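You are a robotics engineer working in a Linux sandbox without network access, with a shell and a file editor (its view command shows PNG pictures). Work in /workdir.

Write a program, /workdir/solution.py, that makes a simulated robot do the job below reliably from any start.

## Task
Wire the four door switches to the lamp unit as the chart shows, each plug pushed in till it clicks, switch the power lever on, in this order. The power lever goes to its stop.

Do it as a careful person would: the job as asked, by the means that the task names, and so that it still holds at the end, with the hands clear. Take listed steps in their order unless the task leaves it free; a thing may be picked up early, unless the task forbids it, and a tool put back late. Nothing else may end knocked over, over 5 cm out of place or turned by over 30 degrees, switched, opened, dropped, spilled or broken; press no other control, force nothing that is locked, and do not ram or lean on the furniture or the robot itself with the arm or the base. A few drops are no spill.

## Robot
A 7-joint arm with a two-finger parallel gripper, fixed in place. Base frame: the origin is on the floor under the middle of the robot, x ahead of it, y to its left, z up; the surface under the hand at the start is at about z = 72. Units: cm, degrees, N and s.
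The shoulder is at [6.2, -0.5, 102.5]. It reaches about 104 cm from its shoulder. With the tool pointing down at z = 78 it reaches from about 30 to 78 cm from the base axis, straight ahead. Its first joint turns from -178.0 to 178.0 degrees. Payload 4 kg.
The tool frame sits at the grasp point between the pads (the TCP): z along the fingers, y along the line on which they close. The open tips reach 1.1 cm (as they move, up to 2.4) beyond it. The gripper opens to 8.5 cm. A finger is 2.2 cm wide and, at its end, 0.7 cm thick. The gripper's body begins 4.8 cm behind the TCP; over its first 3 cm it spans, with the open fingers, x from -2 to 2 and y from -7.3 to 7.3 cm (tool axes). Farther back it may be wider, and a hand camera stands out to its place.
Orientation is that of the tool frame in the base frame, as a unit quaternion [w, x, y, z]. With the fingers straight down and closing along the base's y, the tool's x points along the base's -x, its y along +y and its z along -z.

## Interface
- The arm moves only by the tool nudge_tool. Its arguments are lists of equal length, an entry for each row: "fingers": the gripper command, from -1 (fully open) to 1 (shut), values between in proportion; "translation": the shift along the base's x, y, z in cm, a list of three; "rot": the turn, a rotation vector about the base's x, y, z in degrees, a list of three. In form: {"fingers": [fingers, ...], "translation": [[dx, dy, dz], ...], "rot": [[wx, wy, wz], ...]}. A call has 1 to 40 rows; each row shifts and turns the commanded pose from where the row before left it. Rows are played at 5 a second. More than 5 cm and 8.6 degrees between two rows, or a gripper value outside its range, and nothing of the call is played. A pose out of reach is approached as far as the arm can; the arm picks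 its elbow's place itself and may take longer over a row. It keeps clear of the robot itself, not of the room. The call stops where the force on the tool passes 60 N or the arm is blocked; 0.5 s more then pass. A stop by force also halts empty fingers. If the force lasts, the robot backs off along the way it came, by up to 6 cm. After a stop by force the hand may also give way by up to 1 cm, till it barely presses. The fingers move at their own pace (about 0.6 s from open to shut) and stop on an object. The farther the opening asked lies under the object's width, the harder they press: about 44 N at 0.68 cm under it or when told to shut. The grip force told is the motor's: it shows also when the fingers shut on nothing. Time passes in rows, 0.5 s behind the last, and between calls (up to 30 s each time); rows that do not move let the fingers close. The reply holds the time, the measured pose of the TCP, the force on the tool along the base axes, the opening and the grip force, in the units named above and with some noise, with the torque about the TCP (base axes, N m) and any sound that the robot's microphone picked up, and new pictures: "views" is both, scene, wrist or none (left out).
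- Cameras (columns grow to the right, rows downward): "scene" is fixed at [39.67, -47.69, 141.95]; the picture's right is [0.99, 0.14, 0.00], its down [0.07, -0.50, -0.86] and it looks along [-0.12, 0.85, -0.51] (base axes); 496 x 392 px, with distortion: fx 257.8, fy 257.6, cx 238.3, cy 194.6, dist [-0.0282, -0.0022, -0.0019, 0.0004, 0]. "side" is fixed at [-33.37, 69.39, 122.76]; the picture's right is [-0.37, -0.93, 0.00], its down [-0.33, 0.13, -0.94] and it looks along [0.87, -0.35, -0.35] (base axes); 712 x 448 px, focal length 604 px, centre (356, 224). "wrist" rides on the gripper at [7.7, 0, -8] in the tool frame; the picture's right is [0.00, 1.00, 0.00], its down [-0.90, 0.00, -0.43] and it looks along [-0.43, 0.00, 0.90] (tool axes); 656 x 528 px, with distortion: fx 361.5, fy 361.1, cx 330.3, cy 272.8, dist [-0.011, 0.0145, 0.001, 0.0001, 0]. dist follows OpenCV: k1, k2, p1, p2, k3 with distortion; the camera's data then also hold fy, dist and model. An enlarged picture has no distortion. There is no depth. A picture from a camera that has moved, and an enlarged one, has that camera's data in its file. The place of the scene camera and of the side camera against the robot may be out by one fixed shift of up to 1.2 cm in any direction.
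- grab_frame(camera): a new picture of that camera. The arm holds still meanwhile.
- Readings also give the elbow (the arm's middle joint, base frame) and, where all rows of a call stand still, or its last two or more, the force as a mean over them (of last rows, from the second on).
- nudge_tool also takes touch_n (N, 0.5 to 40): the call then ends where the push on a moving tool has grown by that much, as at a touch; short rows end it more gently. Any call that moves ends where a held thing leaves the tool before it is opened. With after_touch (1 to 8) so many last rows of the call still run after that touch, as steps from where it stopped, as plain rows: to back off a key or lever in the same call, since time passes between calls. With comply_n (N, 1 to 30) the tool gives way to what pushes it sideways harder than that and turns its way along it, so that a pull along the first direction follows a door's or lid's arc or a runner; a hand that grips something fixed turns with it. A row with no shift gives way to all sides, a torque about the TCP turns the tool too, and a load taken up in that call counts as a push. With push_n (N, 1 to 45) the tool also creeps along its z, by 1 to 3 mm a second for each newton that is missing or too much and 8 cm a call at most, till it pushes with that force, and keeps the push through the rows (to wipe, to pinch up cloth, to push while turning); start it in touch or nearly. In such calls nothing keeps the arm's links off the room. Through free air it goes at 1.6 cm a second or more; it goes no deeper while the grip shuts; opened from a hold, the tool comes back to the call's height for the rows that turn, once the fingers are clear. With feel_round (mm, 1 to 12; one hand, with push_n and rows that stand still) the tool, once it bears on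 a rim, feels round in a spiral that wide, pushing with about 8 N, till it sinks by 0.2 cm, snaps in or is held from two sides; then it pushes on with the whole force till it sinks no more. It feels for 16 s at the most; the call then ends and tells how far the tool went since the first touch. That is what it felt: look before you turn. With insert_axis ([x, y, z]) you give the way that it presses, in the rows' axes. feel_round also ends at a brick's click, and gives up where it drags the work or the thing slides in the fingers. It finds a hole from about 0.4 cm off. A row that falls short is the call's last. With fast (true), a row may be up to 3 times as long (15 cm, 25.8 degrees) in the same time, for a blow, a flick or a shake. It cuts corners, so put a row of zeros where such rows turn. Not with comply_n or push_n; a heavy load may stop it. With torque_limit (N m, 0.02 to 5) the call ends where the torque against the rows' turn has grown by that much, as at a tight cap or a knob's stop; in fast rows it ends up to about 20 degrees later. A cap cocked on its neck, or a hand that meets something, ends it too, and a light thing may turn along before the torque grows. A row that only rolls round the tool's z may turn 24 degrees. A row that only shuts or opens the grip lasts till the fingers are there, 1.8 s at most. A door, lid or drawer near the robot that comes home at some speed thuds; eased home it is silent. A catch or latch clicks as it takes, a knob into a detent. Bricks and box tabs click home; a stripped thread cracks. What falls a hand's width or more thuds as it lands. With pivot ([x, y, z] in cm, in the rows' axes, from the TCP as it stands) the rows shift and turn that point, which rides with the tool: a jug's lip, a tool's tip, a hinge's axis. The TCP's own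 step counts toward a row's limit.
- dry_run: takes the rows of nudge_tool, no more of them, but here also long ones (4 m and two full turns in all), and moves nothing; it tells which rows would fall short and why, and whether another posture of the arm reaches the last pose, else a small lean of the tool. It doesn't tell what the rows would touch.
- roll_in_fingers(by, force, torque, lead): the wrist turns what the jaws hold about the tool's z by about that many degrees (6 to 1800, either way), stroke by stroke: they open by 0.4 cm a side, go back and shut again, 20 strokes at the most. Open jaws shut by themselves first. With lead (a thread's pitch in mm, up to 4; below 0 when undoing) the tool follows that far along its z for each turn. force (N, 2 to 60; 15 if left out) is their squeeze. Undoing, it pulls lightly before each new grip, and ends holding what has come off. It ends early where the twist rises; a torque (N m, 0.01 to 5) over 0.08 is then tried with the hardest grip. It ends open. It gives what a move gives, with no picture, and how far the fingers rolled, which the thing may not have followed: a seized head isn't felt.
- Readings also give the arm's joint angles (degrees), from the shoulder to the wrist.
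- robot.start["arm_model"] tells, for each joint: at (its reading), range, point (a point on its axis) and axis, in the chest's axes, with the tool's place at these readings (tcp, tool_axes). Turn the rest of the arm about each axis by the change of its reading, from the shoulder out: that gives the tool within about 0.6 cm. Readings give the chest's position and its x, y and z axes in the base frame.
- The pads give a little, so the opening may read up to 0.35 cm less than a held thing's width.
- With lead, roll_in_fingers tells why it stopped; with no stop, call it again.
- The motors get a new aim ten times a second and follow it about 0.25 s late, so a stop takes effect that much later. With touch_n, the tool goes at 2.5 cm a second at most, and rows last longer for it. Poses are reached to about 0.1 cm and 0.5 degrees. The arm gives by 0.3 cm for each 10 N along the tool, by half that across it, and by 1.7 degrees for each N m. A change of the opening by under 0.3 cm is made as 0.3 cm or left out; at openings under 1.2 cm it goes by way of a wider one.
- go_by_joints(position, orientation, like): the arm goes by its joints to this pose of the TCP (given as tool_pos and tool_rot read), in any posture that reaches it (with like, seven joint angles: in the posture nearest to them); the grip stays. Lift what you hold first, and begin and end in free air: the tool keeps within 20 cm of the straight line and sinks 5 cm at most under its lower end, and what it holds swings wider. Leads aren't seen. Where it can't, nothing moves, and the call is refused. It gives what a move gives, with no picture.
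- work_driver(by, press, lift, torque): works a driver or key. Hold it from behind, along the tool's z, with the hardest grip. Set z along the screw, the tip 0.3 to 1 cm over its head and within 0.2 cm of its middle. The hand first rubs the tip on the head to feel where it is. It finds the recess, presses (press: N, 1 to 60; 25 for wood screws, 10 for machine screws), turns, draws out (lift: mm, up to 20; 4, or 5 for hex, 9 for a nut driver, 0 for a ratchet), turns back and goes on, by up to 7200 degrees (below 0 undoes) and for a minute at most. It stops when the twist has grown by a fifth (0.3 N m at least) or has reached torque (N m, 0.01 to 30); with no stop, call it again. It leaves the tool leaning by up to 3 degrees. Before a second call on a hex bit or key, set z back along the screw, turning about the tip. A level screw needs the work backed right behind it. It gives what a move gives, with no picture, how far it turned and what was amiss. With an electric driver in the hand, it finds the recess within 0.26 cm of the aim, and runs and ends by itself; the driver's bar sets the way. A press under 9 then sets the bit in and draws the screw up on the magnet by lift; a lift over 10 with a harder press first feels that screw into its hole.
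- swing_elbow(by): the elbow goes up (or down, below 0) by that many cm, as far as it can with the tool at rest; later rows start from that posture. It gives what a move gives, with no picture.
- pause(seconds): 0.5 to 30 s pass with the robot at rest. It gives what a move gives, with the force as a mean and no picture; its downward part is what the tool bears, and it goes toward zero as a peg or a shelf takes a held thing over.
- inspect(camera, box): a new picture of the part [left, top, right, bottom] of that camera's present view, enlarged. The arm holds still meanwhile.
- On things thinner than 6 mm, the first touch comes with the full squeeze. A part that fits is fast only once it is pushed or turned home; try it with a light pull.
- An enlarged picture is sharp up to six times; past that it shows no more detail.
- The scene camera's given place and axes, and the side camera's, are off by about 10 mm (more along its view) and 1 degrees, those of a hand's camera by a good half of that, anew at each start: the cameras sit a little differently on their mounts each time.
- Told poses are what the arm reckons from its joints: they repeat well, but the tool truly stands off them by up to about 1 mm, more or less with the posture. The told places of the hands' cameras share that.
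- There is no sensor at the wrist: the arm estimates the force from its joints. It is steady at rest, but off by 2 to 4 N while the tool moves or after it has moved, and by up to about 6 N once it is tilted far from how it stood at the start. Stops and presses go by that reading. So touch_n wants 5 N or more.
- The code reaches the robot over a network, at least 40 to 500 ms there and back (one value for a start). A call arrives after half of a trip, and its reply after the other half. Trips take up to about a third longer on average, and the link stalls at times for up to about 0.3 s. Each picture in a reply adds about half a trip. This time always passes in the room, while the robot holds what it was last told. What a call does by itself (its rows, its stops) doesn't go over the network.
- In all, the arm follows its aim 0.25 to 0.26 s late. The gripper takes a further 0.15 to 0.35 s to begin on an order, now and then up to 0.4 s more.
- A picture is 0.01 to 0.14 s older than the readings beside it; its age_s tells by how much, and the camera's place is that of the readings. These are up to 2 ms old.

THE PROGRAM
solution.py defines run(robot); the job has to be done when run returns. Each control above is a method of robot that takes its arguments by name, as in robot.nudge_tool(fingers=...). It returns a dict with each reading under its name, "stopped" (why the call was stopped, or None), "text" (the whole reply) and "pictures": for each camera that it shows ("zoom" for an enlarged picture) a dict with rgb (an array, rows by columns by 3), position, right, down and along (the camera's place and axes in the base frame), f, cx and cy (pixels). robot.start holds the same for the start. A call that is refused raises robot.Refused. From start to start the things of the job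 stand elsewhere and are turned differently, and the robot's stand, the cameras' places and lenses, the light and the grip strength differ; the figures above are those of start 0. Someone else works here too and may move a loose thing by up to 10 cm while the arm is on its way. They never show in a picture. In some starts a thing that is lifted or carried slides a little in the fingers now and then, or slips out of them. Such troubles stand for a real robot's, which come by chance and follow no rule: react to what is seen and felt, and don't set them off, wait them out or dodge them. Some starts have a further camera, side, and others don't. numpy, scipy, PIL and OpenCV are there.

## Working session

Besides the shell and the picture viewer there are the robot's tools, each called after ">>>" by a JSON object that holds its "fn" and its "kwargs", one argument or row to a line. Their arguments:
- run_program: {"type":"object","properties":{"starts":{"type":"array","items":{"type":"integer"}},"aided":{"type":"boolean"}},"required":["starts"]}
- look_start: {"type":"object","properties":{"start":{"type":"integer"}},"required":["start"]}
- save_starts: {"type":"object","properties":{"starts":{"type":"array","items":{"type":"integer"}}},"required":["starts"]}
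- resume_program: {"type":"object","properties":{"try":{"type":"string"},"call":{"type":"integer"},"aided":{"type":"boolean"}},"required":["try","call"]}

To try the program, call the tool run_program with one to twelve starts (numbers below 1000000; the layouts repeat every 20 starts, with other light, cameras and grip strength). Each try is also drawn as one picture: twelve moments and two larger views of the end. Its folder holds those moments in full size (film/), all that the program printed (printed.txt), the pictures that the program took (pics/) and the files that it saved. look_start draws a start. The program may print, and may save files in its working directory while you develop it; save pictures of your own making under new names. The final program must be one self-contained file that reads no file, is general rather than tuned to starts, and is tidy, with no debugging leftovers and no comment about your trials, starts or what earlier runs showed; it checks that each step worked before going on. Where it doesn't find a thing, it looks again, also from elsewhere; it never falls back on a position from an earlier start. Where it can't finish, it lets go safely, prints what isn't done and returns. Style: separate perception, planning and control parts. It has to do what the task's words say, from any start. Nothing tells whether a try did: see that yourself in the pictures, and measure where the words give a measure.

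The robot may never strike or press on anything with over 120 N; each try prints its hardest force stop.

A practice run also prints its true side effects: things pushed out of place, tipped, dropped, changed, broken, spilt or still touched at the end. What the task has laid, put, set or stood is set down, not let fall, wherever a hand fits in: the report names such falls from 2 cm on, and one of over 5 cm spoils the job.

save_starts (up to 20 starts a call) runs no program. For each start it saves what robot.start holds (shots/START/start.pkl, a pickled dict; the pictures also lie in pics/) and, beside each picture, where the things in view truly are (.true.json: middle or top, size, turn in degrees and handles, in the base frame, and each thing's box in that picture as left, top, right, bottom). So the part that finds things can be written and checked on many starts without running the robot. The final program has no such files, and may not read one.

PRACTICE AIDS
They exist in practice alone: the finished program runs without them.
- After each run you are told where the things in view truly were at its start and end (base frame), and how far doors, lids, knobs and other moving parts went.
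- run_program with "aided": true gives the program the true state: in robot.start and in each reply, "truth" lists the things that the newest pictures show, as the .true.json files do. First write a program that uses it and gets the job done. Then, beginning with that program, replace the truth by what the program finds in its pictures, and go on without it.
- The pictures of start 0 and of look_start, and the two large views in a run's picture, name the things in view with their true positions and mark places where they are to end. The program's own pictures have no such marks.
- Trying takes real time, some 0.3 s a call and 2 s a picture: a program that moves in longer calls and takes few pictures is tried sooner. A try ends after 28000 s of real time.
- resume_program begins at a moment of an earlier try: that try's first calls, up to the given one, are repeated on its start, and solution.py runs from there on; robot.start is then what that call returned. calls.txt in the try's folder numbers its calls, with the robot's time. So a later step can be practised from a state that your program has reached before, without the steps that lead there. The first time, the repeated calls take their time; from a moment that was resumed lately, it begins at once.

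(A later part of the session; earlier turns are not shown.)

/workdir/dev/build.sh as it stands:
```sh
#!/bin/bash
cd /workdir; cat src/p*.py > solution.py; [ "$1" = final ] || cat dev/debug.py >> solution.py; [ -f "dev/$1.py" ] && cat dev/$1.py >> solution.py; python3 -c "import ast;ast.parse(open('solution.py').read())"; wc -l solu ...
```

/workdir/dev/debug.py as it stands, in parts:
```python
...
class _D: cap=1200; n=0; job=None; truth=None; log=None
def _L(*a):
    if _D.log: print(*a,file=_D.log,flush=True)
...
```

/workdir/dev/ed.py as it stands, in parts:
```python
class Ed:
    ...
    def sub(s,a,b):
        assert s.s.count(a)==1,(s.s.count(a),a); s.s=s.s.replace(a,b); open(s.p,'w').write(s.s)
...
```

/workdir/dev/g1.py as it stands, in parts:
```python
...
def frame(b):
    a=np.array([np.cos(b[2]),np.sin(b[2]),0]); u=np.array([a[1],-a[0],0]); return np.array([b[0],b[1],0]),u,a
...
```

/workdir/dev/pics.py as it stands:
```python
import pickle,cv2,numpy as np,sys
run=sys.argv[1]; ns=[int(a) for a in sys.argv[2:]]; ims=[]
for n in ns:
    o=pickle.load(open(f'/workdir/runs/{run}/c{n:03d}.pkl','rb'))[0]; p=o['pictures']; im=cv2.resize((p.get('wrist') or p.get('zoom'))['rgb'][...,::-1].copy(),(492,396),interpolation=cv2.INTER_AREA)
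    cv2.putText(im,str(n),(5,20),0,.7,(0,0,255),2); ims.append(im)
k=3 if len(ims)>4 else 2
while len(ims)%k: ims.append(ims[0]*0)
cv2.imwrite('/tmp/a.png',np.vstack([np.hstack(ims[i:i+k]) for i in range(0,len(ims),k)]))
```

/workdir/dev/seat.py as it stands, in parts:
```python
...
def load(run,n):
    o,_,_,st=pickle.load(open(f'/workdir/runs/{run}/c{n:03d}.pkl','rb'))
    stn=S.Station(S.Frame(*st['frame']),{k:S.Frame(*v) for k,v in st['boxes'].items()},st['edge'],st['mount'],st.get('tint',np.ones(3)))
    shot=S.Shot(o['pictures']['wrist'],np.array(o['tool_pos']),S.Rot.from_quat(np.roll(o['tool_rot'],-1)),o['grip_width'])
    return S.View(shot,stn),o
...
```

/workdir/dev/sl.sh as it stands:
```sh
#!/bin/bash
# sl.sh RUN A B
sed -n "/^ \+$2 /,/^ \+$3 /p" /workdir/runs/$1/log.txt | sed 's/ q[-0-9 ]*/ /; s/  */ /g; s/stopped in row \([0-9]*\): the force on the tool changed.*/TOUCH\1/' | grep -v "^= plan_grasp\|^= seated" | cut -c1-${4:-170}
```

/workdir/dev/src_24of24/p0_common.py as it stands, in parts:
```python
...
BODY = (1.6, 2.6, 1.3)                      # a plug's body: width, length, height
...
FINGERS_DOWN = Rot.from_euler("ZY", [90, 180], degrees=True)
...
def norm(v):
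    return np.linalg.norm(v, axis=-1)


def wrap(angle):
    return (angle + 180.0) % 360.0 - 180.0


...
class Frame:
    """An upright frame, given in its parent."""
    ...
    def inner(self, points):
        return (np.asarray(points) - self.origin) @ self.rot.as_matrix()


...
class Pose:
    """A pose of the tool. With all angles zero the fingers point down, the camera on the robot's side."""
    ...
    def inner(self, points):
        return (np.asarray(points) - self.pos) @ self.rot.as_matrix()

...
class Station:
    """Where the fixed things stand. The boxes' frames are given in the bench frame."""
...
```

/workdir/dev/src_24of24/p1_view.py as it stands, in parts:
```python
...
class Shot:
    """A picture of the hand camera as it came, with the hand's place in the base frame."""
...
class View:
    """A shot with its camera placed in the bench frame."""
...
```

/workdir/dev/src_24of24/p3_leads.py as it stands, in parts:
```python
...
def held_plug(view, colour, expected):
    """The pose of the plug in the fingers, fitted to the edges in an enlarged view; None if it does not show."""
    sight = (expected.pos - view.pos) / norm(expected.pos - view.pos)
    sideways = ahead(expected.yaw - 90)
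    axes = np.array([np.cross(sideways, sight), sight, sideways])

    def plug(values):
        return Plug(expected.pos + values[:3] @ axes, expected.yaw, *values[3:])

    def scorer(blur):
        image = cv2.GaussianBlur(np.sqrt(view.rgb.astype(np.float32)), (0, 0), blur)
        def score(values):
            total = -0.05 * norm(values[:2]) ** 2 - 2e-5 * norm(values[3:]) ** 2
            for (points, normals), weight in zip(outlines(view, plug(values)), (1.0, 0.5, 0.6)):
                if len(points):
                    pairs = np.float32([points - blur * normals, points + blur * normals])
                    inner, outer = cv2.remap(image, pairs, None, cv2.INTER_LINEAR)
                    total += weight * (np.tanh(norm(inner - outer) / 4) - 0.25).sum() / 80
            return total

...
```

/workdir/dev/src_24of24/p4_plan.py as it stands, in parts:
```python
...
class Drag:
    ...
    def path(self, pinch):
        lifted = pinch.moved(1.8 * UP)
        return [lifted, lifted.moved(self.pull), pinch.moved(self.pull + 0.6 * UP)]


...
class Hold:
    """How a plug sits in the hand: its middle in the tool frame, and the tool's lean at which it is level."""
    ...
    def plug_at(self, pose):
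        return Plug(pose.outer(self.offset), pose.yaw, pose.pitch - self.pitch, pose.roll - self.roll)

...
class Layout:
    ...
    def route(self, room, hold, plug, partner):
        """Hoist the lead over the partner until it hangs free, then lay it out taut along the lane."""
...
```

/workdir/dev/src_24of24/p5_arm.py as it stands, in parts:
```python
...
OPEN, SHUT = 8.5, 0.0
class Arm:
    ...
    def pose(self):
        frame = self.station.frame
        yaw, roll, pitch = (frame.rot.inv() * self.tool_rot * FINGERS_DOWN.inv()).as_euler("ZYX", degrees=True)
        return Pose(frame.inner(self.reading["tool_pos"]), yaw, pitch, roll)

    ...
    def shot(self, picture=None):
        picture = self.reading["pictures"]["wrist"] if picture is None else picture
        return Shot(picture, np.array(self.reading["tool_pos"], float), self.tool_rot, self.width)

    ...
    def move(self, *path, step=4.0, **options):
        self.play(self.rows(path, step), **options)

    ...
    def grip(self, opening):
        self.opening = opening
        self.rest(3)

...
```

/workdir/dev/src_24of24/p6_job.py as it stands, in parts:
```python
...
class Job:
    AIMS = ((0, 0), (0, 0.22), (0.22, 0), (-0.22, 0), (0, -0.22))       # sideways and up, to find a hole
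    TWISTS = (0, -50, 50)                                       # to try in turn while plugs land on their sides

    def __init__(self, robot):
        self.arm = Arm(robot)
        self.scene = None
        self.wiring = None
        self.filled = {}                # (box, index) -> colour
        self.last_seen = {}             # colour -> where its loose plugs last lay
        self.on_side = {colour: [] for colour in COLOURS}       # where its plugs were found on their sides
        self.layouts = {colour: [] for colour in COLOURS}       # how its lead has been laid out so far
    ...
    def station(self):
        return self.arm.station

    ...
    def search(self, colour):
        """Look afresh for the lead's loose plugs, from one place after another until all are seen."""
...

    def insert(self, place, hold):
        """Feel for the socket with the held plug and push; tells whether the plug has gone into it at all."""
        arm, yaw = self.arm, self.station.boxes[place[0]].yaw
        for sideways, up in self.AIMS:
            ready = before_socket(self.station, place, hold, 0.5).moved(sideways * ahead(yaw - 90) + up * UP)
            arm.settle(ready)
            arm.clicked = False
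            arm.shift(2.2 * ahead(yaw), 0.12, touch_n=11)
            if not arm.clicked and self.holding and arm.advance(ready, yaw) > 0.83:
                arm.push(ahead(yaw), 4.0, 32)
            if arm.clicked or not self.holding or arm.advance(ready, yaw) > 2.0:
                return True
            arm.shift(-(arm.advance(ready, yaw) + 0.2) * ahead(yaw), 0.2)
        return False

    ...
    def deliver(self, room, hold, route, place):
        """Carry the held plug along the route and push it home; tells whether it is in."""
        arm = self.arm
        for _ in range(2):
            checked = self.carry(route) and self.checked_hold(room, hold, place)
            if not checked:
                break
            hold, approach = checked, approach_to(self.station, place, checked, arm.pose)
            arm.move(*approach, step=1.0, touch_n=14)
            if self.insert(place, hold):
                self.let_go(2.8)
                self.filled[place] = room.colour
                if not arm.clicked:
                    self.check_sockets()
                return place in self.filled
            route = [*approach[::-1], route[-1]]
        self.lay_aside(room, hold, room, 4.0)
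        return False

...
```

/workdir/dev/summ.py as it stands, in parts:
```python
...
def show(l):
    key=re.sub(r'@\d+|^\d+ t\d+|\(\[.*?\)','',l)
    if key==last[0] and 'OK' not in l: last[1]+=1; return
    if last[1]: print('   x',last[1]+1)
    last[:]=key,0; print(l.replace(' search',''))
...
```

```bash
cd /workdir; cat dev/aimerr.py; grep calibrate runs/041_start123/log.txt | cut -c1-100; dev/sl.sh 041_start123 208 258 150 | grep -v "nudge[1-5] \|carry"
```

```text
import sys,re,numpy as np
np.set_printoptions(suppress=True,precision=2,linewidth=200)
rows=[]
P=lambda s:np.array(s.split(),float)
def truths(l): return [(P(a),float(b),float(c),float(d)) for a,b,c,d in re.findall(r" \w\[(.*?)\] (\S+)/(\d+)h(\S+)",l.split('| true')[1])] if '| true' in l else []
for run in sys.argv[1:]:
    cur=None
    for l in open(f'/workdir/runs/{run}/log.txt'):
        m=re.match(r"= held_plug Plug\(\[(.*?)\] y(\S+) p(\S+) r(\S+)",l)
        if m:
            est=P(m[1]); T=truths(l); t=min(T,key=lambda t:np.linalg.norm(t[0]-est)) if T else None
            cur=t and dict(run=run[9:],est=est,t=t,pitch=float(m[3]),yaw=float(m[2]),probes=[],n=n)
        m=re.match(r"  (\d+) t\S+ nudge\d+ \[(.*?)\] y\S+ p(\S+) ",l)
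        if m:
            n=m[1]
            if cur and "'touch_n': 11" in l: cur['probes'].append(last)
            last=P(m[2])
        if cur and re.match(r"= (plug_in True|start_over)",l):
            T=truths(l); s=[t for t in T if abs(t[0][0]-cur['est'][0])<1 and abs(t[0][1]+1.2)<0.5]
            if s:
                t=cur['t']; dy=(t[1]+90)%180-90-cur['yaw']; sock=s[0][0]; nom=round(sock[0]/2)*2
                ex=t[0][0]-cur['est'][0]-(sock[0]-nom)-np.radians(dy)*2.5; dp=(t[2]-90)*(1 if abs(t[1])<90 else -1)-cur['pitch']
                ez=t[0][2]-cur['est'][2]-(sock[2]-4.2)+np.radians(dp)*1.9
                rows.append((ex,ez,len(cur['probes'])))
                if len(cur['probes'])>1 or max(abs(ex),abs(ez))>0.2: print(cur['run'],cur['n'],f'ex{ex:+.2f} ez{ez:+.2f} dp{dp:.0f} dyaw{dy:.0f} sock',sock-[nom,-1.2,4.2],'probes',len(cur['probes']))
            cur=None
r=np.array(rows); print(len(r),r.mean(0),r.std(0))
= calibrate [, 0.05] 
 208 t696.3 nudge40 [-3.36 -8.81 25.62] y-85 p5.0 r0 F[3 1 1] w1.6 g24 {'touch_n': 14} 
 209 t705.8 nudge21 [-2.03 -9.23 9.92] y0 p5.2 r0 F[ 1 -1 1] w1.6 g24 {'touch_n': 14} 
 210 inspect 
= held_plug Plug([-2.08 -8.74 8.08] y0 p5.2 r3 m0.00) | true g[-27.54 -11.34 0.54] 57/90h1.3 g[-2.16 -8.6 7.94] 0/97h1.8
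= checked_hold Hold([-0.32 0. 1.88] p-0.1 r-3) | true g[-27.54 -11.34 0.54] 57/90h1.3 g[-2.16 -8.6 7.94] 0/97h1.8
 211 t712.2 nudge11 [-2.05 -3.88 6.06] y0 p-0.0 r-3 F[ 1 -2 1] w1.6 g24 {'touch_n': 14} 
 215 t717.6 nudge19 [-2.11 -2.69 6.23] y-0 p-0.6 r-3 F[ 1 -1 2] w1.6 g24 {'touch_n': 11} ['TOUCH11
 218 t723.5 nudge19 [-2.1 -2.69 6.21] y-0 p-0.2 r-3 F[ 2 -1 0] w1.6 g24 {'touch_n': 11} ['TOUCH13
 223 t730.3 nudge19 [-1.92 -2.9 6.07] y-0 p-0.6 r-2 F[ 0 -1 2] w1.6 g24 {'touch_n': 11} ['TOUCH10
 226 t735.0 nudge19 [-2.33 -2.91 6.08] y0 p-0.9 r-2 F[2 0 2] w1.6 g24 {'touch_n': 11} ['TOUCH9
 231 t741.6 nudge19 [-2.08 -2.93 5.84] y0 p-0.3 r-3 F[ 2 -1 0] w1.6 g24 {'touch_n': 11} ['TOUCH10
= insert False 
 233 t747.6 nudge7 [-2.03 -9.06 9.98] y0 p5.2 r1 F[ 2 -2 2] w1.6 g24 {'touch_n': 14} 
 234 inspect 
= held_plug Plug([-2.07 -8.46 7.95] y0 p6.0 r-4 m0.00) | true g[-27.33 -11.44 0.54] 45/90h1.3 g[-2.16 -8.46 7.94] 0/97h1.8
= checked_hold Hold([-0.41 0. 2.08] p-0.8 r5) | true g[-27.33 -11.44 0.54] 45/90h1.3 g[-2.16 -8.46 7.94] 0/97h1.8
 235 t753.5 nudge11 [-1.91 -3.92 6.3 ] y-0 p-0.7 r4 F[ 2 -1 1] w1.6 g24 {'touch_n': 14} 
 239 t759.0 nudge19 [-1.79 -2.71 6.25] y0 p-1.0 r5 F[ 0 -3 2] w1.6 g24 {'touch_n': 11} ['TOUCH12
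 244 t766.3 nudge19 [-1.85 -2.89 6.45] y0 p-1.3 r5 F[0 0 1] w1.6 g23 {'touch_n': 11} ['TOUCH11
 247 t771.5 nudge19 [-1.61 -2.89 6.27] y0 p-1.2 r4 F[ 0 -1 1] w1.6 g24 {'touch_n': 11} ['TOUCH11
 250 t776.6 nudge19 [-2.05 -2.9 6.29] y-0 p-1.5 r5 F[0 0 0] w1.6 g24 {'touch_n': 11} ['TOUCH11
 255 t783.4 nudge19 [-1.85 -2.86 6.12] y-0 p-1.5 r4 F[1 0 2] w1.6 g24 {'touch_n': 11} ['TOUCH11
= insert False 
> lay_aside green Hold([-0.41 0. 2.08] p-0.8 r5) green 4.00
 257 t794.9 nudge21 [13.62 -5.91 6.77] y0 p-0.8 r-0 F[1 0 1] w1.6 g24 {'touch_n': 14} 
> put_down green Hold([-0.41 0. 2.08] p-0.8 r5)
```

```bash
cd /workdir; python3 - <<'E'
import re,glob,numpy as np,collections
rows=[]
for f in sorted(glob.glob('runs/03[3589]*/log.txt')+glob.glob('runs/04*/log.txt')):
    w=None;cur=None; ws=[]; R=[]
    for l in open(f):
        m=re.match(r"  (\d+) t\S+ nudge\d+ \[(.*?)\] y\S+ p(\S+) r(\S+) .* w(\S+) g",l)
        if m:
            w=float(m[5]); n=m[1]; hr=float(m[4])
            if cur and "'touch_n': 11" in l: cur[4]+=1
        m=re.match(r"= held_plug Plug\(\[(.*?)\] y(\S+) p(\S+) r(\S+)",l)
        if m: cur=[f[5:-8],n,w,float(m[4])-hr,0]; R.append(cur)
        if l.startswith('= insert'): cur=None
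    base=np.median([r[2] for r in R]) if R else 0
    for r in R: rows.append(r+[round(r[2]-base,2),base])
by=collections.defaultdict(list)
for r in rows: by[r[5]].append(r)
for k in sorted(by):
    v=by[k]; print(k,len(v),'|roll| hist',sorted(collections.Counter(int(abs(r[3])) for r in v).items()),'multi',sum(r[4]>1 for r in v))
print(collections.Counter(r[6] for r in rows))
for lo,hi in((0,1.1),(1.1,2.1),(2.1,20)):
    v=[r for r in rows if abs(r[5])<=0.02 and lo<=abs(r[3])<hi]; print(lo,hi,len(v),sum(r[4]>1 for r in v))
E
python3 dev/pics.py 041_start123 210 234; python3 dev/aimerr.py $(ls runs | grep "^039\|^04") | tail -42
```

```text
0.0 284 |roll| hist [(0, 130), (1, 120), (2, 26), (3, 4), (4, 1), (5, 1), (17, 2)] multi 23
0.02 1 |roll| hist [(1, 1)] multi 0
0.03 3 |roll| hist [(0, 1), (3, 1), (4, 1)] multi 0
0.04 10 |roll| hist [(0, 1), (1, 2), (2, 2), (4, 3), (5, 2)] multi 2
0.05 2 |roll| hist [(3, 1), (6, 1)] multi 0
0.06 3 |roll| hist [(3, 1), (4, 1), (19, 1)] multi 2
0.08 1 |roll| hist [(0, 1)] multi 0
0.09 1 |roll| hist [(9, 1)] multi 0
0.11 1 |roll| hist [(20, 1)] multi 0
Counter({np.float64(1.6): 126, np.float64(1.61): 85, np.float64(1.59): 79, np.float64(1.58): 16})
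0 1.1 251 12
1.1 2.1 26 5
2.1 20 8 6
66 140 ex+0.09 ez-0.11 dp0 dyaw0 sock [ 0.07 -0.05 -0.04] probes 2
68 174 ex-0.03 ez-0.07 dp-0 dyaw0 sock [ 0.   -0.08 -0.02] probes 2
77 85 ex+0.01 ez+0.19 dp0 dyaw1 sock [ 0.1  -0.13 -0.11] probes 2
77 197 ex+0.20 ez-0.03 dp0 dyaw0 sock [ 0.02 -0.18 -0.01] probes 2
915 243 ex+0.20 ez+0.10 dp1 dyaw-3 sock [ 0.04 -0.08 -0.12] probes 1
100 235 ex+0.01 ez-0.04 dp0 dyaw0 sock [ 0.05 -0.1  -0.14] probes 2
107 135 ex-0.26 ez-0.08 dp1 dyaw3 sock [-0.03 -0.08 -0.07] probes 2
123 69 ex-0.02 ez-0.11 dp1 dyaw0 sock [-0.06 -0.15 -0.06] probes 2
123 93 ex+0.02 ez-0.17 dp1 dyaw-1 sock [-0.06 -0.13 -0.06] probes 2
123 140 ex+0.03 ez-0.10 dp1 dyaw0 sock [-0.04 -0.11 -0.06] probes 2
123 185 ex+0.19 ez-0.10 dp2 dyaw-1 sock [-0.14 -0.11 -0.06] probes 2
123 272 ex+0.05 ez-0.15 dp2 dyaw0 sock [-0.1  -0.12 -0.06] probes 2
127 135 ex-0.21 ez-0.08 dp0 dyaw2 sock [ 0.05 -0.08 -0.1 ] probes 1
129 111 ex+0.09 ez-0.01 dp0 dyaw-1 sock [-0.1  -0.01 -0.02] probes 2
196 [ 0.02 -0.    1.06] [0.06 0.06 0.24]
```

View /tmp/a.png

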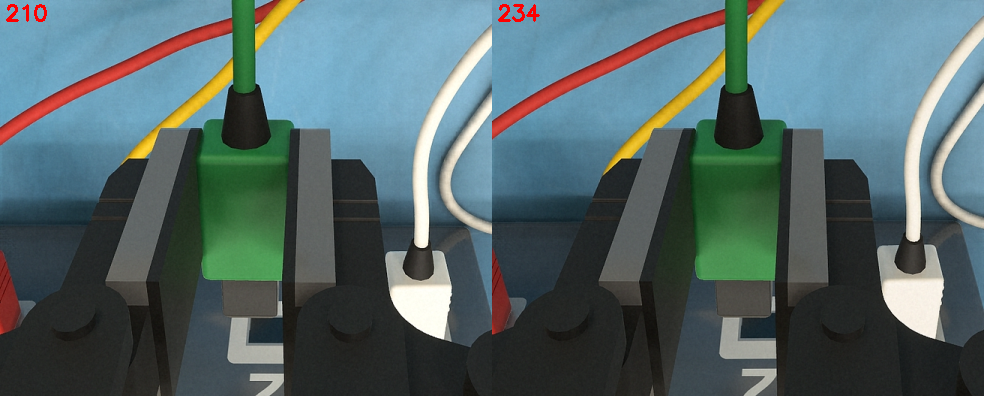

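```bash
cd /workdir; python3 - <<'E'
import sys; sys.path.insert(0,'dev')
from ed import Ed
e=Ed('src/p3_leads.py')
e.sub('''    """The pose of the plug in the fingers, fitted to the edges in an enlarged view; None if it does not show."""
''','''    """The pose of the plug in the upright fingers, fitted to the edges in an enlarged view; None if it is not there."""
    flat_on_pads = view.shot.opening < BODY[0] + 0.015
''')
e.sub('''            total = -0.05 * norm(values[:2]) ** 2 - 2e-5 * norm(values[3:]) ** 2
''','''            total = -0.05 * norm(values[:2]) ** 2 - 2e-5 * norm(values[3:]) ** 2
            total -= 0.02 * flat_on_pads * min(abs(values[4]), 4)
''')
E
dev/build.sh; cat > dev/held.py <<'E'
import sys,re,pickle,glob,numpy as np
sys.path.insert(0,'/workdir'); import solution as S
from multiprocessing import Pool
P=lambda s:np.array(s.split(),float)
def cases(run):
    out=[]; hold=None
    for l in open(f'/workdir/runs/{run}/log.txt'):
        m=re.match(r"= (pick|checked_hold) Hold\(\[(.*?)\] p(\S+) r(\S+)\)",l)
        if m: hold=(P(m[2]),float(m[3]),float(m[4]))
        if l.startswith('> start_over'): hold=(np.array([-.45,0,2.1]),10,0)
        m=re.match(r" +(\d+) inspect",l)
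        if m: n=int(m[1])
        m=re.match(r"= held_plug Plug\(\[(.*?)\] y(\S+) p(\S+) r(\S+)",l)
        if m: out.append((run,n,hold,P(m[1]),float(m[3]),float(m[4]),re.search(r'true (\w)',l)[1]))
    return out
def one(c):
    run,n,hold,est,p0,r0,col=c; col={k[0]:k for k in S.COLOURS}[col]
    o,_,rd,st=pickle.load(open(f'/workdir/runs/{run}/c{n:03d}.pkl','rb'))
    stn=S.Station(S.Frame(*st['frame']),{k:S.Frame(*v) for k,v in st['boxes'].items()},st['edge'],st['mount'],st.get('tint',np.ones(3)))
    rot=S.Rot.from_quat(np.roll(rd['tool_rot'],-1)); v=S.View(S.Shot(o['pictures']['zoom'],np.array(rd['tool_pos']),rot,rd['grip_width']),stn)
    y,r,p=(stn.frame.rot.inv()*rot*S.FINGERS_DOWN.inv()).as_euler('ZYX',degrees=True); pose=S.Pose(stn.frame.inner(rd['tool_pos']),y,p,r)
    new=S.held_plug(v,col,S.Hold(*hold).plug_at(pose))
    T=min([t for t in o['truth'] if t['name']==col+' plug'],key=lambda t:S.norm(stn.frame.inner(t['centre'])-est))
    ty=S.wrap(T['yaw']-stn.frame.yaw); tp=(T['tilt']-90)*(1 if abs(ty)<90 else -1); tz=stn.frame.inner(T['centre'])[2]+1.9*np.radians(tp)
    ez=lambda z,p:tz-(z+2.5*np.radians(p))
    return run,n,rd['grip_width'],ez(est[2],p0),tp-p0,r0,*( (ez(new.pos[2],new.pitch),tp-new.pitch,new.roll) if new else (9,9,9))
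if __name__=='__main__':
    cs=sum([cases(r) for r in sys.argv[1:]],[]); R=Pool(2).map(one,cs)
    A=np.array([r[3:] for r in R])
    for run in sys.argv[1:]:
        k=[i for i,r in enumerate(R) if r[0]==run]
        for j in (0,3): A[k,j]-=np.median(A[k,0])
    print('old ez,dp,roll',A[:,:3].std(0).round(3),'new',A[:,3:].std(0).round(3))
    for r,a in zip(R,A):
        if max(abs(a[0]),abs(a[3]))>0.15 or abs(a[2]-a[5])>1.9 or abs(a[4])>2.5: print(r[0][9:],r[1],r[2],a.round(2))
E
time python3 dev/held.py $(ls runs | grep "^039\|^04\|^035")
```

```text
2157 solution.py
old ez,dp,roll [0.04 0.62 1.44] new [0.07 0.59 1.06]
60 230 1.6 [-0.08 -0.4   1.   -0.16 -0.38  0.  ]
60 252 1.6 [-0.07  0.    1.   -0.18  0.    0.  ]
60 270 1.6 [-0.07  0.   -1.   -0.18  0.    0.  ]
62 76 1.59 [-0.    1.1   0.   -0.19  1.12  0.  ]
62 92 1.59 [ 0.    1.1   0.   -0.18  1.12  0.  ]
62 114 1.59 [ 0.02  1.   -0.   -0.18  1.   -0.38]
62 135 1.59 [-0.04  0.4  -1.   -0.24  0.38  0.  ]
62 155 1.59 [ 0.    1.   -2.   -0.19  1.    0.  ]
62 199 1.65 [-0.11  0.    4.   -0.29  0.    4.5 ]
62 217 1.59 [-0.05  0.4  -1.   -0.23  0.38  0.  ]
64 100 1.6 [-0.06 -0.5  -2.   -0.09 -0.5   0.  ]
64 143 1.6 [ 0.02 -0.4   2.    0.01 -0.38  0.  ]
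73 185 1.6 [-0.04  0.    0.   -0.16  0.    0.  ]
75 205 1.6 [-0.05  0.   -3.   -0.12 -0.38 -0.38]
61 45 1.61 [-0.04 -0.5  -2.   -0.22 -0.5   0.  ]
61 61 1.61 [-0.04 -0.2   2.   -0.22 -0.25  0.  ]
61 79 1.61 [-0.04 -0.8  -1.   -0.21 -0.75 -0.38]
61 113 1.61 [ 0.01  0.    0.   -0.18  0.    0.  ]
61 129 1.61 [-0.01 -1.1  -1.   -0.19 -1.12  0.  ]
61 147 1.61 [ 0.03 -0.4   0.   -0.16 -0.38  0.  ]
66 105 1.6 [-0.02  0.    2.   -0.08  0.    0.  ]
74 48 1.6 [ 0.05  0.4  -2.   -0.07  0.    0.  ]
74 231 1.6 [-0.04 -0.5   0.   -0.16 -0.5   0.  ]
76 181 1.61 [0.07 0.   2.   0.05 0.   0.  ]
79 158 1.61 [-0.03 -0.8   2.   -0.1  -0.75  0.  ]
915 66 1.59 [-0.05  0.2   0.   -0.19 -0.12  0.  ]
915 138 1.59 [-0.01  0.    1.   -0.16  0.38  0.  ]
915 154 1.59 [-0.01  0.   -0.   -0.18  0.    0.  ]
915 179 1.64 [-0.06  0.8  -6.   -0.22  0.75 -5.88]
915 209 1.59 [ 0.01  0.    1.   -0.17  0.    0.  ]
100 236 1.58 [-0.06  0.    1.   -0.16 -0.38  0.  ]
100 277 1.58 [-0.05  0.4  -0.   -0.16  0.38  0.  ]
105 169 1.61 [-0.15 -5.2   0.   -0.2  -5.25  0.  ]
105 205 1.61 [ 0.05  0.   -2.    0.    0.38  0.  ]
113 48 1.61 [ 0.02  0.   -0.   -0.17  0.    0.  ]
113 66 1.61 [-0.02  0.    0.   -0.22  0.    0.  ]
113 85 1.61 [ 0.    0.2  -1.   -0.18  0.25  0.  ]
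113 102 1.61 [-0.    0.    2.   -0.18  0.    0.38]
113 194 1.61 [-0.07 -0.5  -1.   -0.26 -0.5   0.  ]
113 213 1.61 [ 0.02 -0.5   1.   -0.17 -0.12  0.  ]
113 234 1.61 [-0.05 -0.5   1.   -0.23 -0.5   0.  ]
113 252 1.61 [ 0.02  0.   -0.   -0.16  0.    0.  ]
123 45 1.6 [-0.02  1.6  -2.   -0.07  0.5   0.  ]
123 70 1.6 [-0.06  1.2   1.   -0.24  2.    0.  ]
123 94 1.6 [-0.08  1.4   1.   -0.22  1.    0.  ]
123 141 1.6 [-0.02  0.9   2.   -0.17  0.88  0.75]
123 210 1.6 [ 0.02  1.8   3.   -0.09  1.    0.  ]
123 234 1.6 [ 0.11  1.   -4.   -0.08  1.    0.  ]
123 294 1.6 [ 0.02  1.5   4.   -0.12  1.5   0.  ]
123 318 1.6 [-0.07  1.5   3.   -0.15  0.75  0.  ]
127 136 1.64 [-0.09  0.    3.   -0.18  0.    2.75]
127 154 1.59 [ 0.01  0.6  -2.   -0.11  1.    0.  ]
127 192 1.59 [-0.07  0.   -0.   -0.17  0.    0.  ]
129 112 1.61 [ 0.    0.4   2.   -0.01  0.38  0.  ]
real	3m50.727s
user	7m14.289s
sys	0m2.321s
```

```bash
cd /workdir; sed -i 's/for j in (0,3): A/for j in (3,0): A/; s/or abs(a\[2\]-a\[5\])>1.9/or abs(a[2]-a[5])>2.9 or abs(a[5])>1.9/' dev/held.py; python3 dev/held.py $(ls runs | grep "^039\|^04\|^033")
```

```text
old ez,dp,roll [0.1  3.25 2.73] new [0.57 0.81 2.08]
67 137 1.66 [-0.04  1.   19.   -0.04  1.   19.  ]
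67 369 1.6 [ -0.49 -26.2  -17.     0.01   0.     0.  ]
67 392 1.6 [ -1.32 -43.   -17.     9.03   9.     9.  ]
71 243 1.63 [ 0.08 -0.5  -4.    0.08 -0.5  -4.  ]
903 148 1.72 [ -0.1    0.   -20.    -0.09   0.   -18.62]
68 175 1.65 [-0.05 -0.4   3.   -0.05 -0.38  3.12]
74 194 1.64 [ 0.    0.4  -5.   -0.    0.38 -4.75]
79 140 1.65 [ 0.03 -0.4  -4.    0.02  0.   -4.88]
902 221 1.65 [-0.03  0.    5.   -0.03  0.    4.75]
915 179 1.64 [-0.06  0.8  -6.   -0.06  0.75 -5.88]
915 244 1.68 [ 0.14  1.   -9.    0.13  1.   -8.75]
98 241 1.63 [-0.06  0.    4.   -0.06  0.    4.5 ]
105 153 1.65 [-0.05  0.    2.   -0.05  0.    2.38]
105 169 1.61 [-0.15 -5.2   0.   -0.16 -5.25  0.  ]
107 136 1.65 [-0.03  0.6   4.   -0.02  0.62  3.88]
111 205 1.64 [-0.06  0.   -2.   -0.07  0.   -2.38]
123 210 1.6 [0.02 1.8  3.   0.06 1.   0.  ]
123 234 1.6 [ 0.11  1.   -4.    0.07  1.    0.  ]
123 294 1.6 [0.02 1.5  4.   0.03 1.5  0.  ]
123 318 1.6 [-0.07  1.5   3.   -0.    0.75  0.  ]
127 136 1.64 [-0.09  0.    3.   -0.09  0.    2.75]
149 48 1.64 [ 0.04  0.   -3.    0.03  0.   -2.75]
```

```bash
cd /workdir; python3 - <<'E'
import sys; sys.path.insert(0,'dev')
from ed import Ed
e=Ed('src/p6_job.py')
e.sub('''    AIMS = ((0, 0), (0, 0.22), (0.22, 0), (-0.22, 0), (0, -0.22))       # sideways and up, to find a hole
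    TWISTS = (0, -50, 50)                                       # to try in turn while plugs land on their sides
''','''    AIMS = (((0, 0), (0, 0.22), (0.22, 0), (-0.22, 0), (0, -0.22)),      # sideways and up: two rounds to find a hole
            ((0, 0), (0.16, 0.16), (-0.16, 0.16), (0.16, -0.16), (-0.16, -0.16)))
    TWISTS = (0, -50, 50)               # to try in turn while plugs land on their sides
''')
e.sub("def insert(self, place, hold):","def insert(self, place, hold, aims):")
e.sub("for sideways, up in self.AIMS:","for sideways, up in aims:")
e.sub("""        for _ in range(2):
            checked =""","""        for aims in self.AIMS:
            checked =""")
e.sub("if self.insert(place, hold):","if self.insert(place, hold, aims):")
E
grep -H "left the" runs/0[2-4]*/log.txt | grep -v "^runs/037" | sed 's/ q[-0-9 ]*/ /; s/  */ /g' | cut -c1-170; echo; grep -H "left the" runs/037*/log.txt | sed 's/ q[-0-9 ]*/ /; s/  */ /g' | cut -c1-170 | head; ls runs | wc -l; cat dev/slides.py | head -20
```

```text
runs/028_start48/log.txt: 195 t551.3 nudge19 [ 1.09 -2.58 6.37] y0 p5.9 r-21 F[1 0 2] w0.0 g22 {'touch_n': 11} ['stopped in row 9: the held thing left the tool; the comma
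runs/028_start49/log.txt: 66 t197.0 nudge40 [-25.01 -8.04 7.02] y88 p10.4 r-0 F[0 1 0] w0.0 g24 {'touch_n': 14} ['stopped in row 3: the held thing left the tool; the comm
runs/033_start67/log.txt: 145 t499.4 nudge19 [-16.9 -3.08 6.95] y-0 p25.0 r-19 F[ 2 -2 5] w0.0 g22 {'touch_n': 11} ['stopped in row 12: the held thing left the tool; the 
runs/033_start67/log.txt: 320 t1001.5 nudge18 [ -2.55 -14.89 10.04] y-45 p9.8 r1 F[2 1 4] w1.34 g27 {'touch_n': 14} ['stopped in row 7: the held thing left the tool; the 

runs/037_start62/log.txt: 53 t132.4 nudge17 [-27.16 -6.46 5.7 ] y107 p-0.3 r0 F[0 0 0] w0.0 g21 {'touch_n': 14} ['stopped in row 10: the held thing left the tool; the com
runs/037_start62/log.txt: 3291 t9894.7 nudge40 [ -6.84 -10.83 22.26] y-128 p9.6 r0 F[2 3 0] w0.0 g22 {'touch_n': 14} ['heard: thud', 'stopped in row 11: the held thing le
runs/037_start62/log.txt: 3578 t10744.2 nudge40 [-18.83 1.73 44.83] y-29 p21.2 r8 F[2 3 0] w0.0 g22 {'touch_n': 14} ['heard: thud', 'stopped in row 28: the held thing lef
runs/037_start78/log.txt: 558 t1683.5 nudge3 [-16.13 -11.15 2.66] y-13 p9.9 r-0 F[-1 0 5] w1.36 g33 ['stopped in row 3: the held thing left the tool; the commande']
runs/037_start78/log.txt: 1605 t4949.6 nudge40 [-9.11 -3.06 49.97] y87 p5.1 r-14 F[-1 2 1] w0.0 g23 {'touch_n': 14} ['heard: thud', 'stopped in row 27: the held thing lef
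runs/037_start78/log.txt: 2084 t6392.4 nudge3 [-12.37 -10.39 3.07] y139 p10.3 r0 F[-2 2 1] w1.22 g33 ['stopped in row 3: the held thing left the tool; the commande']
94
import sys,re,numpy as np
for run in sys.argv[1:]:
    out=[];a=None
    for l in open(f'/workdir/runs/{run}/log.txt'):
        m=re.match(r"= (pick|checked_hold) Hold\(\[(.*?)\] p(\S+) r(\S+)\)",l)
        if 'left the' in l: out.append('LEFT@'+l.split()[0])
        if not m: continue
        v=np.r_[np.array(m[2].split(),float)[[0,2]],float(m[3])]
        if m[1]=='pick': a=v
        elif a is not None: d=v-a; out.append(f'{d[0]:+.1f}{d[1]:+.1f}/{d[2]:.0f}'); a=None
    print(run[4:],' '.join(out))
```

```bash
cd /workdir; cat > dev/e5.py <<'E'
_D.cap=800
_carry0=Job.carry; _D.hoists=0; _D.rng=None
def _drop(s,route):
    if _D.rng is None:
        _D.rng=np.random.default_rng(int(abs(s.station.mount[0])*1e5)); _D.when=set(_D.rng.choice([1,2,3],1))|set(_D.rng.choice([4,5],1))
    if max(p.pos[2] for p in route)>35:
        _D.hoists+=1
        if _D.hoists in _D.when:
            k=int(_D.rng.integers(2,len(route)-1)); s.arm.move(*route[:k],step=2.0,touch_n=14)
            _L('! DROP',k,s.arm.pose.pos.round()); s.arm.grip(3.5); s.arm.grip(SHUT); return False
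    return _carry0(s,route)
Job.carry=_drop
E
dev/build.sh e5
```

```text
2170 solution.py
```

>>> {"fn": "run_program", "kwargs": {
  "starts": [141,143,146,148,152,159],
  "aided": true
}}

```text
start 141: the program ran to its end; ended at 1167 s after 446 calls; force stops 0; side effects: none; picture: runs/042_start141/film.png
truly, at the start (base frame, cm): green test lead middle [52.1, 29.7, 72.2]; green plug middle [58.7, 40.1, 72.6], turned -56.0 degrees; green plug middle [61.3, 36.3, 72.6], turned -56.0 degrees; red test lead middle [16.5, 39.1, 72.2]; red plug middle [9.2, 48.6, 72.6], turned 27.0 degrees; red plug middle [13.3, 50.7, 72.6], turned 27.0 degrees; white test lead middle [32.2, 28.3, 72.2]; white plug middle [36.5, 17.2, 72.6], turned -170.0 degrees; white plug middle [32.0, 16.4, 72.6], turned -170.0 degrees; yellow test lead middle [16.0, 63.5, 72.2]; yellow plug middle [25.3, 71.3, 72.6], turned -69.0 degrees; yellow plug middle [27.0, 67.0, 72.6], turned -69.0 degrees; power lever middle [40.0, 33.9, 81.1], turned to -22.0 degrees (shut -22.0, open 22.0); round mirror knob middle [1.8, 56.2, 72.8], turned -45.0 degrees
truly, at the end (base frame, cm): green test lead middle [21.7, 35.1, 74.4]; green plug middle [18.6, 51.1, 76.2], turned -45.0 degrees; green plug middle [37.0, 32.7, 76.2], turned -45.0 degrees; red test lead middle [27.9, 32.6, 74.6]; red plug middle [21.4, 48.3, 76.2], turned 135.0 degrees; red plug middle [42.6, 27.1, 76.2], turned -45.0 degrees; white test lead middle [31.5, 11.1, 64.4]; white plug middle [44.0, 12.6, 73.1], turned -115.0 degrees; white plug middle [29.7, 10.1, 45.1], turned 147.0 degrees; yellow test lead middle [26.5, 28.3, 74.0]; yellow plug middle [27.1, 42.6, 76.2], turned -45.0 degrees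; yellow plug middle [39.8, 29.9, 76.2], turned -45.0 degrees; power lever middle [40.0, 33.9, 81.1], turned to -22.0 degrees (shut -22.0, open 22.0); round mirror knob middle [1.8, 56.2, 72.8], turned -45.0 degrees; green unlock button middle [-2.8, 60.1, 73.0], turned -51.0 degrees; white guide frame middle [2.5, 67.5, 74.1], turned -47.0 degrees
truly, parts that move: power lever turns from -22 (shut) to 22 (open) degrees: -22 at the start, -22 to -22 on the way, -22 at the end
Not done: the white lead is not plugged in at both ends.
Not done: the power is not switched on.
real 1068 cpu 124

start 143: the program ran to its end; ended at 808 s after 310 calls; force stops 0; side effects: none; picture: runs/042_start143/film.png
truly, at the start (base frame, cm): green test lead middle [61.0, 23.2, 72.3]; green plug middle [61.9, 34.9, 72.6], turned -40.0 degrees; green plug middle [65.5, 32.0, 72.6], turned -40.0 degrees; red test lead middle [20.7, 36.0, 72.2]; red plug middle [13.6, 45.6, 72.6], turned 26.0 degrees; red plug middle [17.7, 47.6, 72.6], turned 26.0 degrees; white test lead middle [37.6, 33.2, 72.2]; white plug middle [45.8, 24.2, 72.6], turned -159.0 degrees; white plug middle [41.5, 22.5, 72.6], turned -159.0 degrees; yellow test lead middle [30.4, 56.8, 72.2]; yellow plug middle [39.4, 63.3, 72.6], turned -51.0 degrees; yellow plug middle [42.3, 59.7, 72.6], turned -51.0 degrees; power lever middle [50.6, 30.3, 81.1], turned to -22.0 degrees (shut -22.0, open 22.0)
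truly, at the end (base frame, cm): green test lead middle [35.0, 32.3, 74.7]; green plug middle [47.6, 29.2, 76.2], turned -45.0 degrees; green plug middle [29.2, 47.6, 76.2], turned -45.0 degrees; red test lead middle [37.2, 28.8, 73.9]; red plug middle [32.0, 44.8, 76.2], turned -45.0 degrees; red plug middle [53.2, 23.5, 76.2], turned -45.0 degrees; white test lead middle [38.2, 33.0, 73.5]; white plug middle [44.8, 32.0, 76.2], turned -45.0 degrees; white plug middle [34.9, 41.9, 76.2], turned -45.0 degrees; yellow test lead middle [39.2, 47.9, 79.1]; yellow plug middle [45.9, 46.4, 73.0], turned -118.0 degrees; yellow plug middle [46.7, 39.3, 73.9], turned -76.0 degrees; power lever middle [50.6, 30.3, 81.1], turned to -22.0 degrees (shut -22.0, open 22.0); round mirror knob middle [12.4, 52.7, 72.8], turned -45.0 degrees; green unlock button middle [7.8, 56.6, 73.0], turned -51.0 degrees; white guide frame middle [13.1, 64.0, 74.1], turned -47.0 degrees
truly, parts that move: power lever turns from -22 (shut) to 22 (open) degrees: -22 at the start, -22 to -22 on the way, -22 at the end
Not done: the yellow lead is not plugged in at both ends.
Not done: the power is not switched on.
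real 727 cpu 85

start 146: the program ran to its end; ended at 984 s after 351 calls; force stops 0; side effects: yellow lead a on the floor; yellow lead b on the floor; picture: runs/042_start146/film.png
truly, at the start (base frame, cm): green test lead middle [60.1, 26.0, 72.2]; green plug middle [65.3, 34.0, 72.6], turned -13.0 degrees; green plug middle [69.7, 33.0, 72.6], turned -13.0 degrees; red test lead middle [12.9, 43.4, 72.2]; red plug middle [8.4, 54.5, 72.6], turned 11.0 degrees; red plug middle [12.9, 55.4, 72.6], turned 11.0 degrees; white test lead middle [30.7, 33.0, 72.2]; white plug middle [37.3, 23.1, 72.6], turned -157.0 degrees; white plug middle [33.1, 21.3, 72.6], turned -157.0 degrees; yellow test lead middle [20.3, 65.4, 72.2]; yellow plug middle [29.9, 72.8, 72.6], turned -71.0 degrees; yellow plug middle [31.4, 68.5, 72.6], turned -71.0 degrees; power lever middle [43.5, 37.4, 81.1], turned to -22.0 degrees (shut -22.0, open 22.0); scrap tray middle [60.8, 17.0, 74.0], turned -45.0 degrees
truly, at the end (base frame, cm): green test lead middle [24.9, 39.8, 73.8]; green plug middle [22.1, 54.7, 76.2], turned -45.0 degrees; green plug middle [40.5, 36.3, 76.2], turned -45.0 degrees; red test lead middle [30.1, 35.9, 74.0]; red plug middle [25.0, 51.8, 76.2], turned -45.0 degrees; red plug middle [46.2, 30.6, 76.2], turned -45.0 degrees; white test lead middle [24.9, 36.4, 73.8]; white plug middle [27.8, 49.0, 76.2], turned -45.0 degrees; white plug middle [37.7, 39.1, 76.2], turned -45.0 degrees; yellow test lead middle [-0.8, 52.4, 0.3]; yellow plug middle [-7.0, 39.9, 0.6], turned 110.0 degrees; yellow plug middle [-14.3, 55.9, 0.8], turned 92.0 degrees; power lever middle [43.5, 37.4, 81.1], turned to -22.0 degrees (shut -22.0, open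 22.0); round mirror knob middle [5.3, 59.7, 72.8], turned -45.0 degrees; green unlock button middle [0.7, 63.6, 73.0], turned -51.0 degrees; white guide frame middle [6.0, 71.1, 74.1], turned -47.0 degrees
truly, parts that move: power lever turns from -22 (shut) to 22 (open) degrees: -22 at the start, -22 to -22 on the way, -22 at the end
Not done: the yellow lead is not plugged in at both ends.
Not done: the power is not switched on.
real 919 cpu 106

start 148: the program ran to its end; ended at 1415 s after 463 calls; force stops 0; side effects: none; picture: runs/042_start148/film.png
truly, at the start (base frame, cm): green test lead middle [55.8, -15.4, 72.2]; green plug middle [67.5, -13.0, 72.6], turned -90.0 degrees; green plug middle [67.5, -17.6, 72.6], turned -90.0 degrees; red test lead middle [54.1, 15.4, 72.2]; red plug middle [45.6, 23.8, 72.6], turned 34.0 degrees; red plug middle [49.4, 26.4, 72.6], turned 34.0 degrees; white test lead middle [54.9, 8.8, 72.4]; white plug middle [51.5, -2.8, 72.6], turned 148.0 degrees; white plug middle [47.6, -0.4, 72.6], turned 148.0 degrees; yellow test lead middle [58.1, 37.2, 72.2]; yellow plug middle [69.8, 39.2, 72.6], turned -91.0 degrees; yellow plug middle [69.7, 34.6, 72.6], turned -92.0 degrees; power lever middle [62.2, 0.7, 81.1], turned to -22.0 degrees (shut -22.0, open 22.0)
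truly, at the end (base frame, cm): green test lead middle [50.2, 14.6, 74.3]; green plug middle [59.3, 28.0, 76.2], turned -90.0 degrees; green plug middle [59.3, 2.0, 76.2], turned -90.0 degrees; red test lead middle [53.2, 9.7, 75.2]; red plug middle [59.3, 24.0, 76.2], turned 90.0 degrees; red plug middle [59.3, -6.0, 76.2], turned 90.0 degrees; white test lead middle [55.4, 11.5, 73.4]; white plug middle [59.3, 6.0, 76.2], turned -90.0 degrees; white plug middle [59.3, 20.0, 76.2], turned -90.0 degrees; yellow test lead middle [48.7, 7.1, 74.0]; yellow plug middle [59.3, 16.0, 76.2], turned -90.0 degrees; yellow plug middle [59.3, -2.0, 76.2], turned -90.0 degrees; power lever middle [62.2, -0.7, 81.1], turned to 22.0 degrees (shut -22.0, open 22.0); wiring chart middle [89.6, 2.2, 85.3], turned -89.0 degrees; scrap tray middle [60.0, -26.0, 74.0], turned -90.0 degrees
truly, parts that move: power lever turns from -22 (shut) to 22 (open) degrees: -22 at the start, -22 to 22 on the way, 22 at the end
real 1239 cpu 112

start 152: the program ran to its end; ended at 958 s after 326 calls; force stops 0; side effects: none; picture: runs/042_start152/film.png
truly, at the start (base frame, cm): green test lead middle [61.1, 24.0, 72.2]; green plug middle [65.7, 34.6, 72.6], turned -26.0 degrees; green plug middle [69.8, 32.5, 72.6], turned -26.0 degrees; red test lead middle [33.1, 44.0, 72.2]; red plug middle [22.0, 48.3, 72.6], turned 58.0 degrees; red plug middle [24.4, 52.2, 72.6], turned 58.0 degrees; white test lead middle [43.7, 30.7, 72.2]; white plug middle [52.9, 23.1, 72.6], turned -141.0 degrees; white plug middle [49.3, 20.2, 72.6], turned -141.0 degrees; yellow test lead middle [25.9, 65.0, 72.2]; yellow plug middle [35.9, 72.0, 72.6], turned -74.0 degrees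; yellow plug middle [37.2, 67.6, 72.6], turned -74.0 degrees; power lever middle [50.6, 37.4, 81.1], turned to -22.0 degrees (shut -22.0, open 22.0)
truly, at the end (base frame, cm): green test lead middle [32.6, 38.6, 74.1]; green plug middle [29.2, 54.7, 76.2], turned -45.0 degrees; green plug middle [47.6, 36.3, 76.2], turned -45.0 degrees; red test lead middle [37.1, 35.8, 73.9]; red plug middle [32.0, 51.8, 76.2], turned -45.0 degrees; red plug middle [53.2, 30.6, 76.2], turned -45.0 degrees; white test lead middle [35.1, 37.3, 74.5]; white plug middle [34.9, 49.0, 76.2], turned 135.0 degrees; white plug middle [44.8, 39.1, 76.2], turned -45.0 degrees; yellow test lead middle [37.0, 32.0, 73.8]; yellow plug middle [37.7, 46.2, 76.2], turned -45.0 degrees; yellow plug middle [50.4, 33.4, 76.2], turned -45.0 degrees; power lever middle [51.5, 36.4, 81.1], turned to 22.0 degrees (shut -22.0, open 22.0); scrap tray middle [67.9, 17.0, 74.0], turned -45.0 degrees; wiring chart middle [61.4, 70.4, 85.3], turned -41.0 degrees
truly, parts that move: power lever turns from -22 (shut) to 22 (open) degrees: -22 at the start, -22 to 22 on the way, 22 at the end
real 882 cpu 72

start 159: the program ran to its end; ended at 2127 s after 756 calls; force stops 0; side effects: none; picture: runs/042_start159/film.png
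truly, at the start (base frame, cm): green test lead middle [45.6, 30.1, 72.2]; green plug middle [54.5, 38.0, 72.6], turned -59.0 degrees; green plug middle [56.9, 34.1, 72.6], turned -59.0 degrees; red test lead middle [25.3, 40.2, 72.3]; red plug middle [13.9, 43.8, 72.6], turned 61.0 degrees; red plug middle [16.1, 47.8, 72.6], turned 60.0 degrees; white test lead middle [34.1, 35.8, 72.3]; white plug middle [40.8, 25.9, 72.7], turned -157.0 degrees; white plug middle [36.4, 24.1, 72.6], turned -158.0 degrees; yellow test lead middle [12.8, 65.2, 72.2]; yellow plug middle [19.0, 75.4, 72.6], turned -42.0 degrees; yellow plug middle [22.4, 72.3, 72.6], turned -42.0 degrees; power lever middle [40.0, 40.9, 81.1], turned to -22.0 degrees (shut -22.0, open 22.0); scrap tray middle [57.3, 20.5, 74.0], turned -45.0 degrees; brass thumb nut middle [72.6, 8.0, 76.5], turned -45.0 degrees; new nest middle [75.3, 5.3, 74.4], turned -45.0 degrees
truly, at the end (base frame, cm): green test lead middle [21.3, 42.7, 73.9]; green plug middle [18.6, 58.2, 76.2], turned -45.0 degrees; green plug middle [37.0, 39.8, 76.2], turned -45.0 degrees; red test lead middle [26.7, 39.5, 73.6]; red plug middle [21.4, 55.4, 76.2], turned -45.0 degrees; red plug middle [42.6, 34.1, 76.2], turned -45.0 degrees; white test lead middle [24.8, 43.3, 76.1]; white plug middle [24.2, 52.5, 76.3], turned 135.0 degrees; white plug middle [34.2, 42.6, 76.2], turned 135.0 degrees; yellow test lead middle [26.3, 39.0, 75.6]; yellow plug middle [39.8, 37.0, 76.2], turned -45.0 degrees; yellow plug middle [26.9, 49.6, 76.2], turned -47.0 degrees; power lever middle [40.9, 40.0, 81.1], turned to 22.0 degrees (shut -22.0, open 22.0); wiring chart middle [53.2, 67.1, 85.3], turned -42.0 degrees; scrap tray middle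 [57.3, 20.5, 74.0], turned -45.0 degrees
truly, parts that move: power lever turns from -22 (shut) to 22 (open) degrees: -22 at the start, -22 to 22 on the way, 22 at the end
real 1808 cpu 174
```

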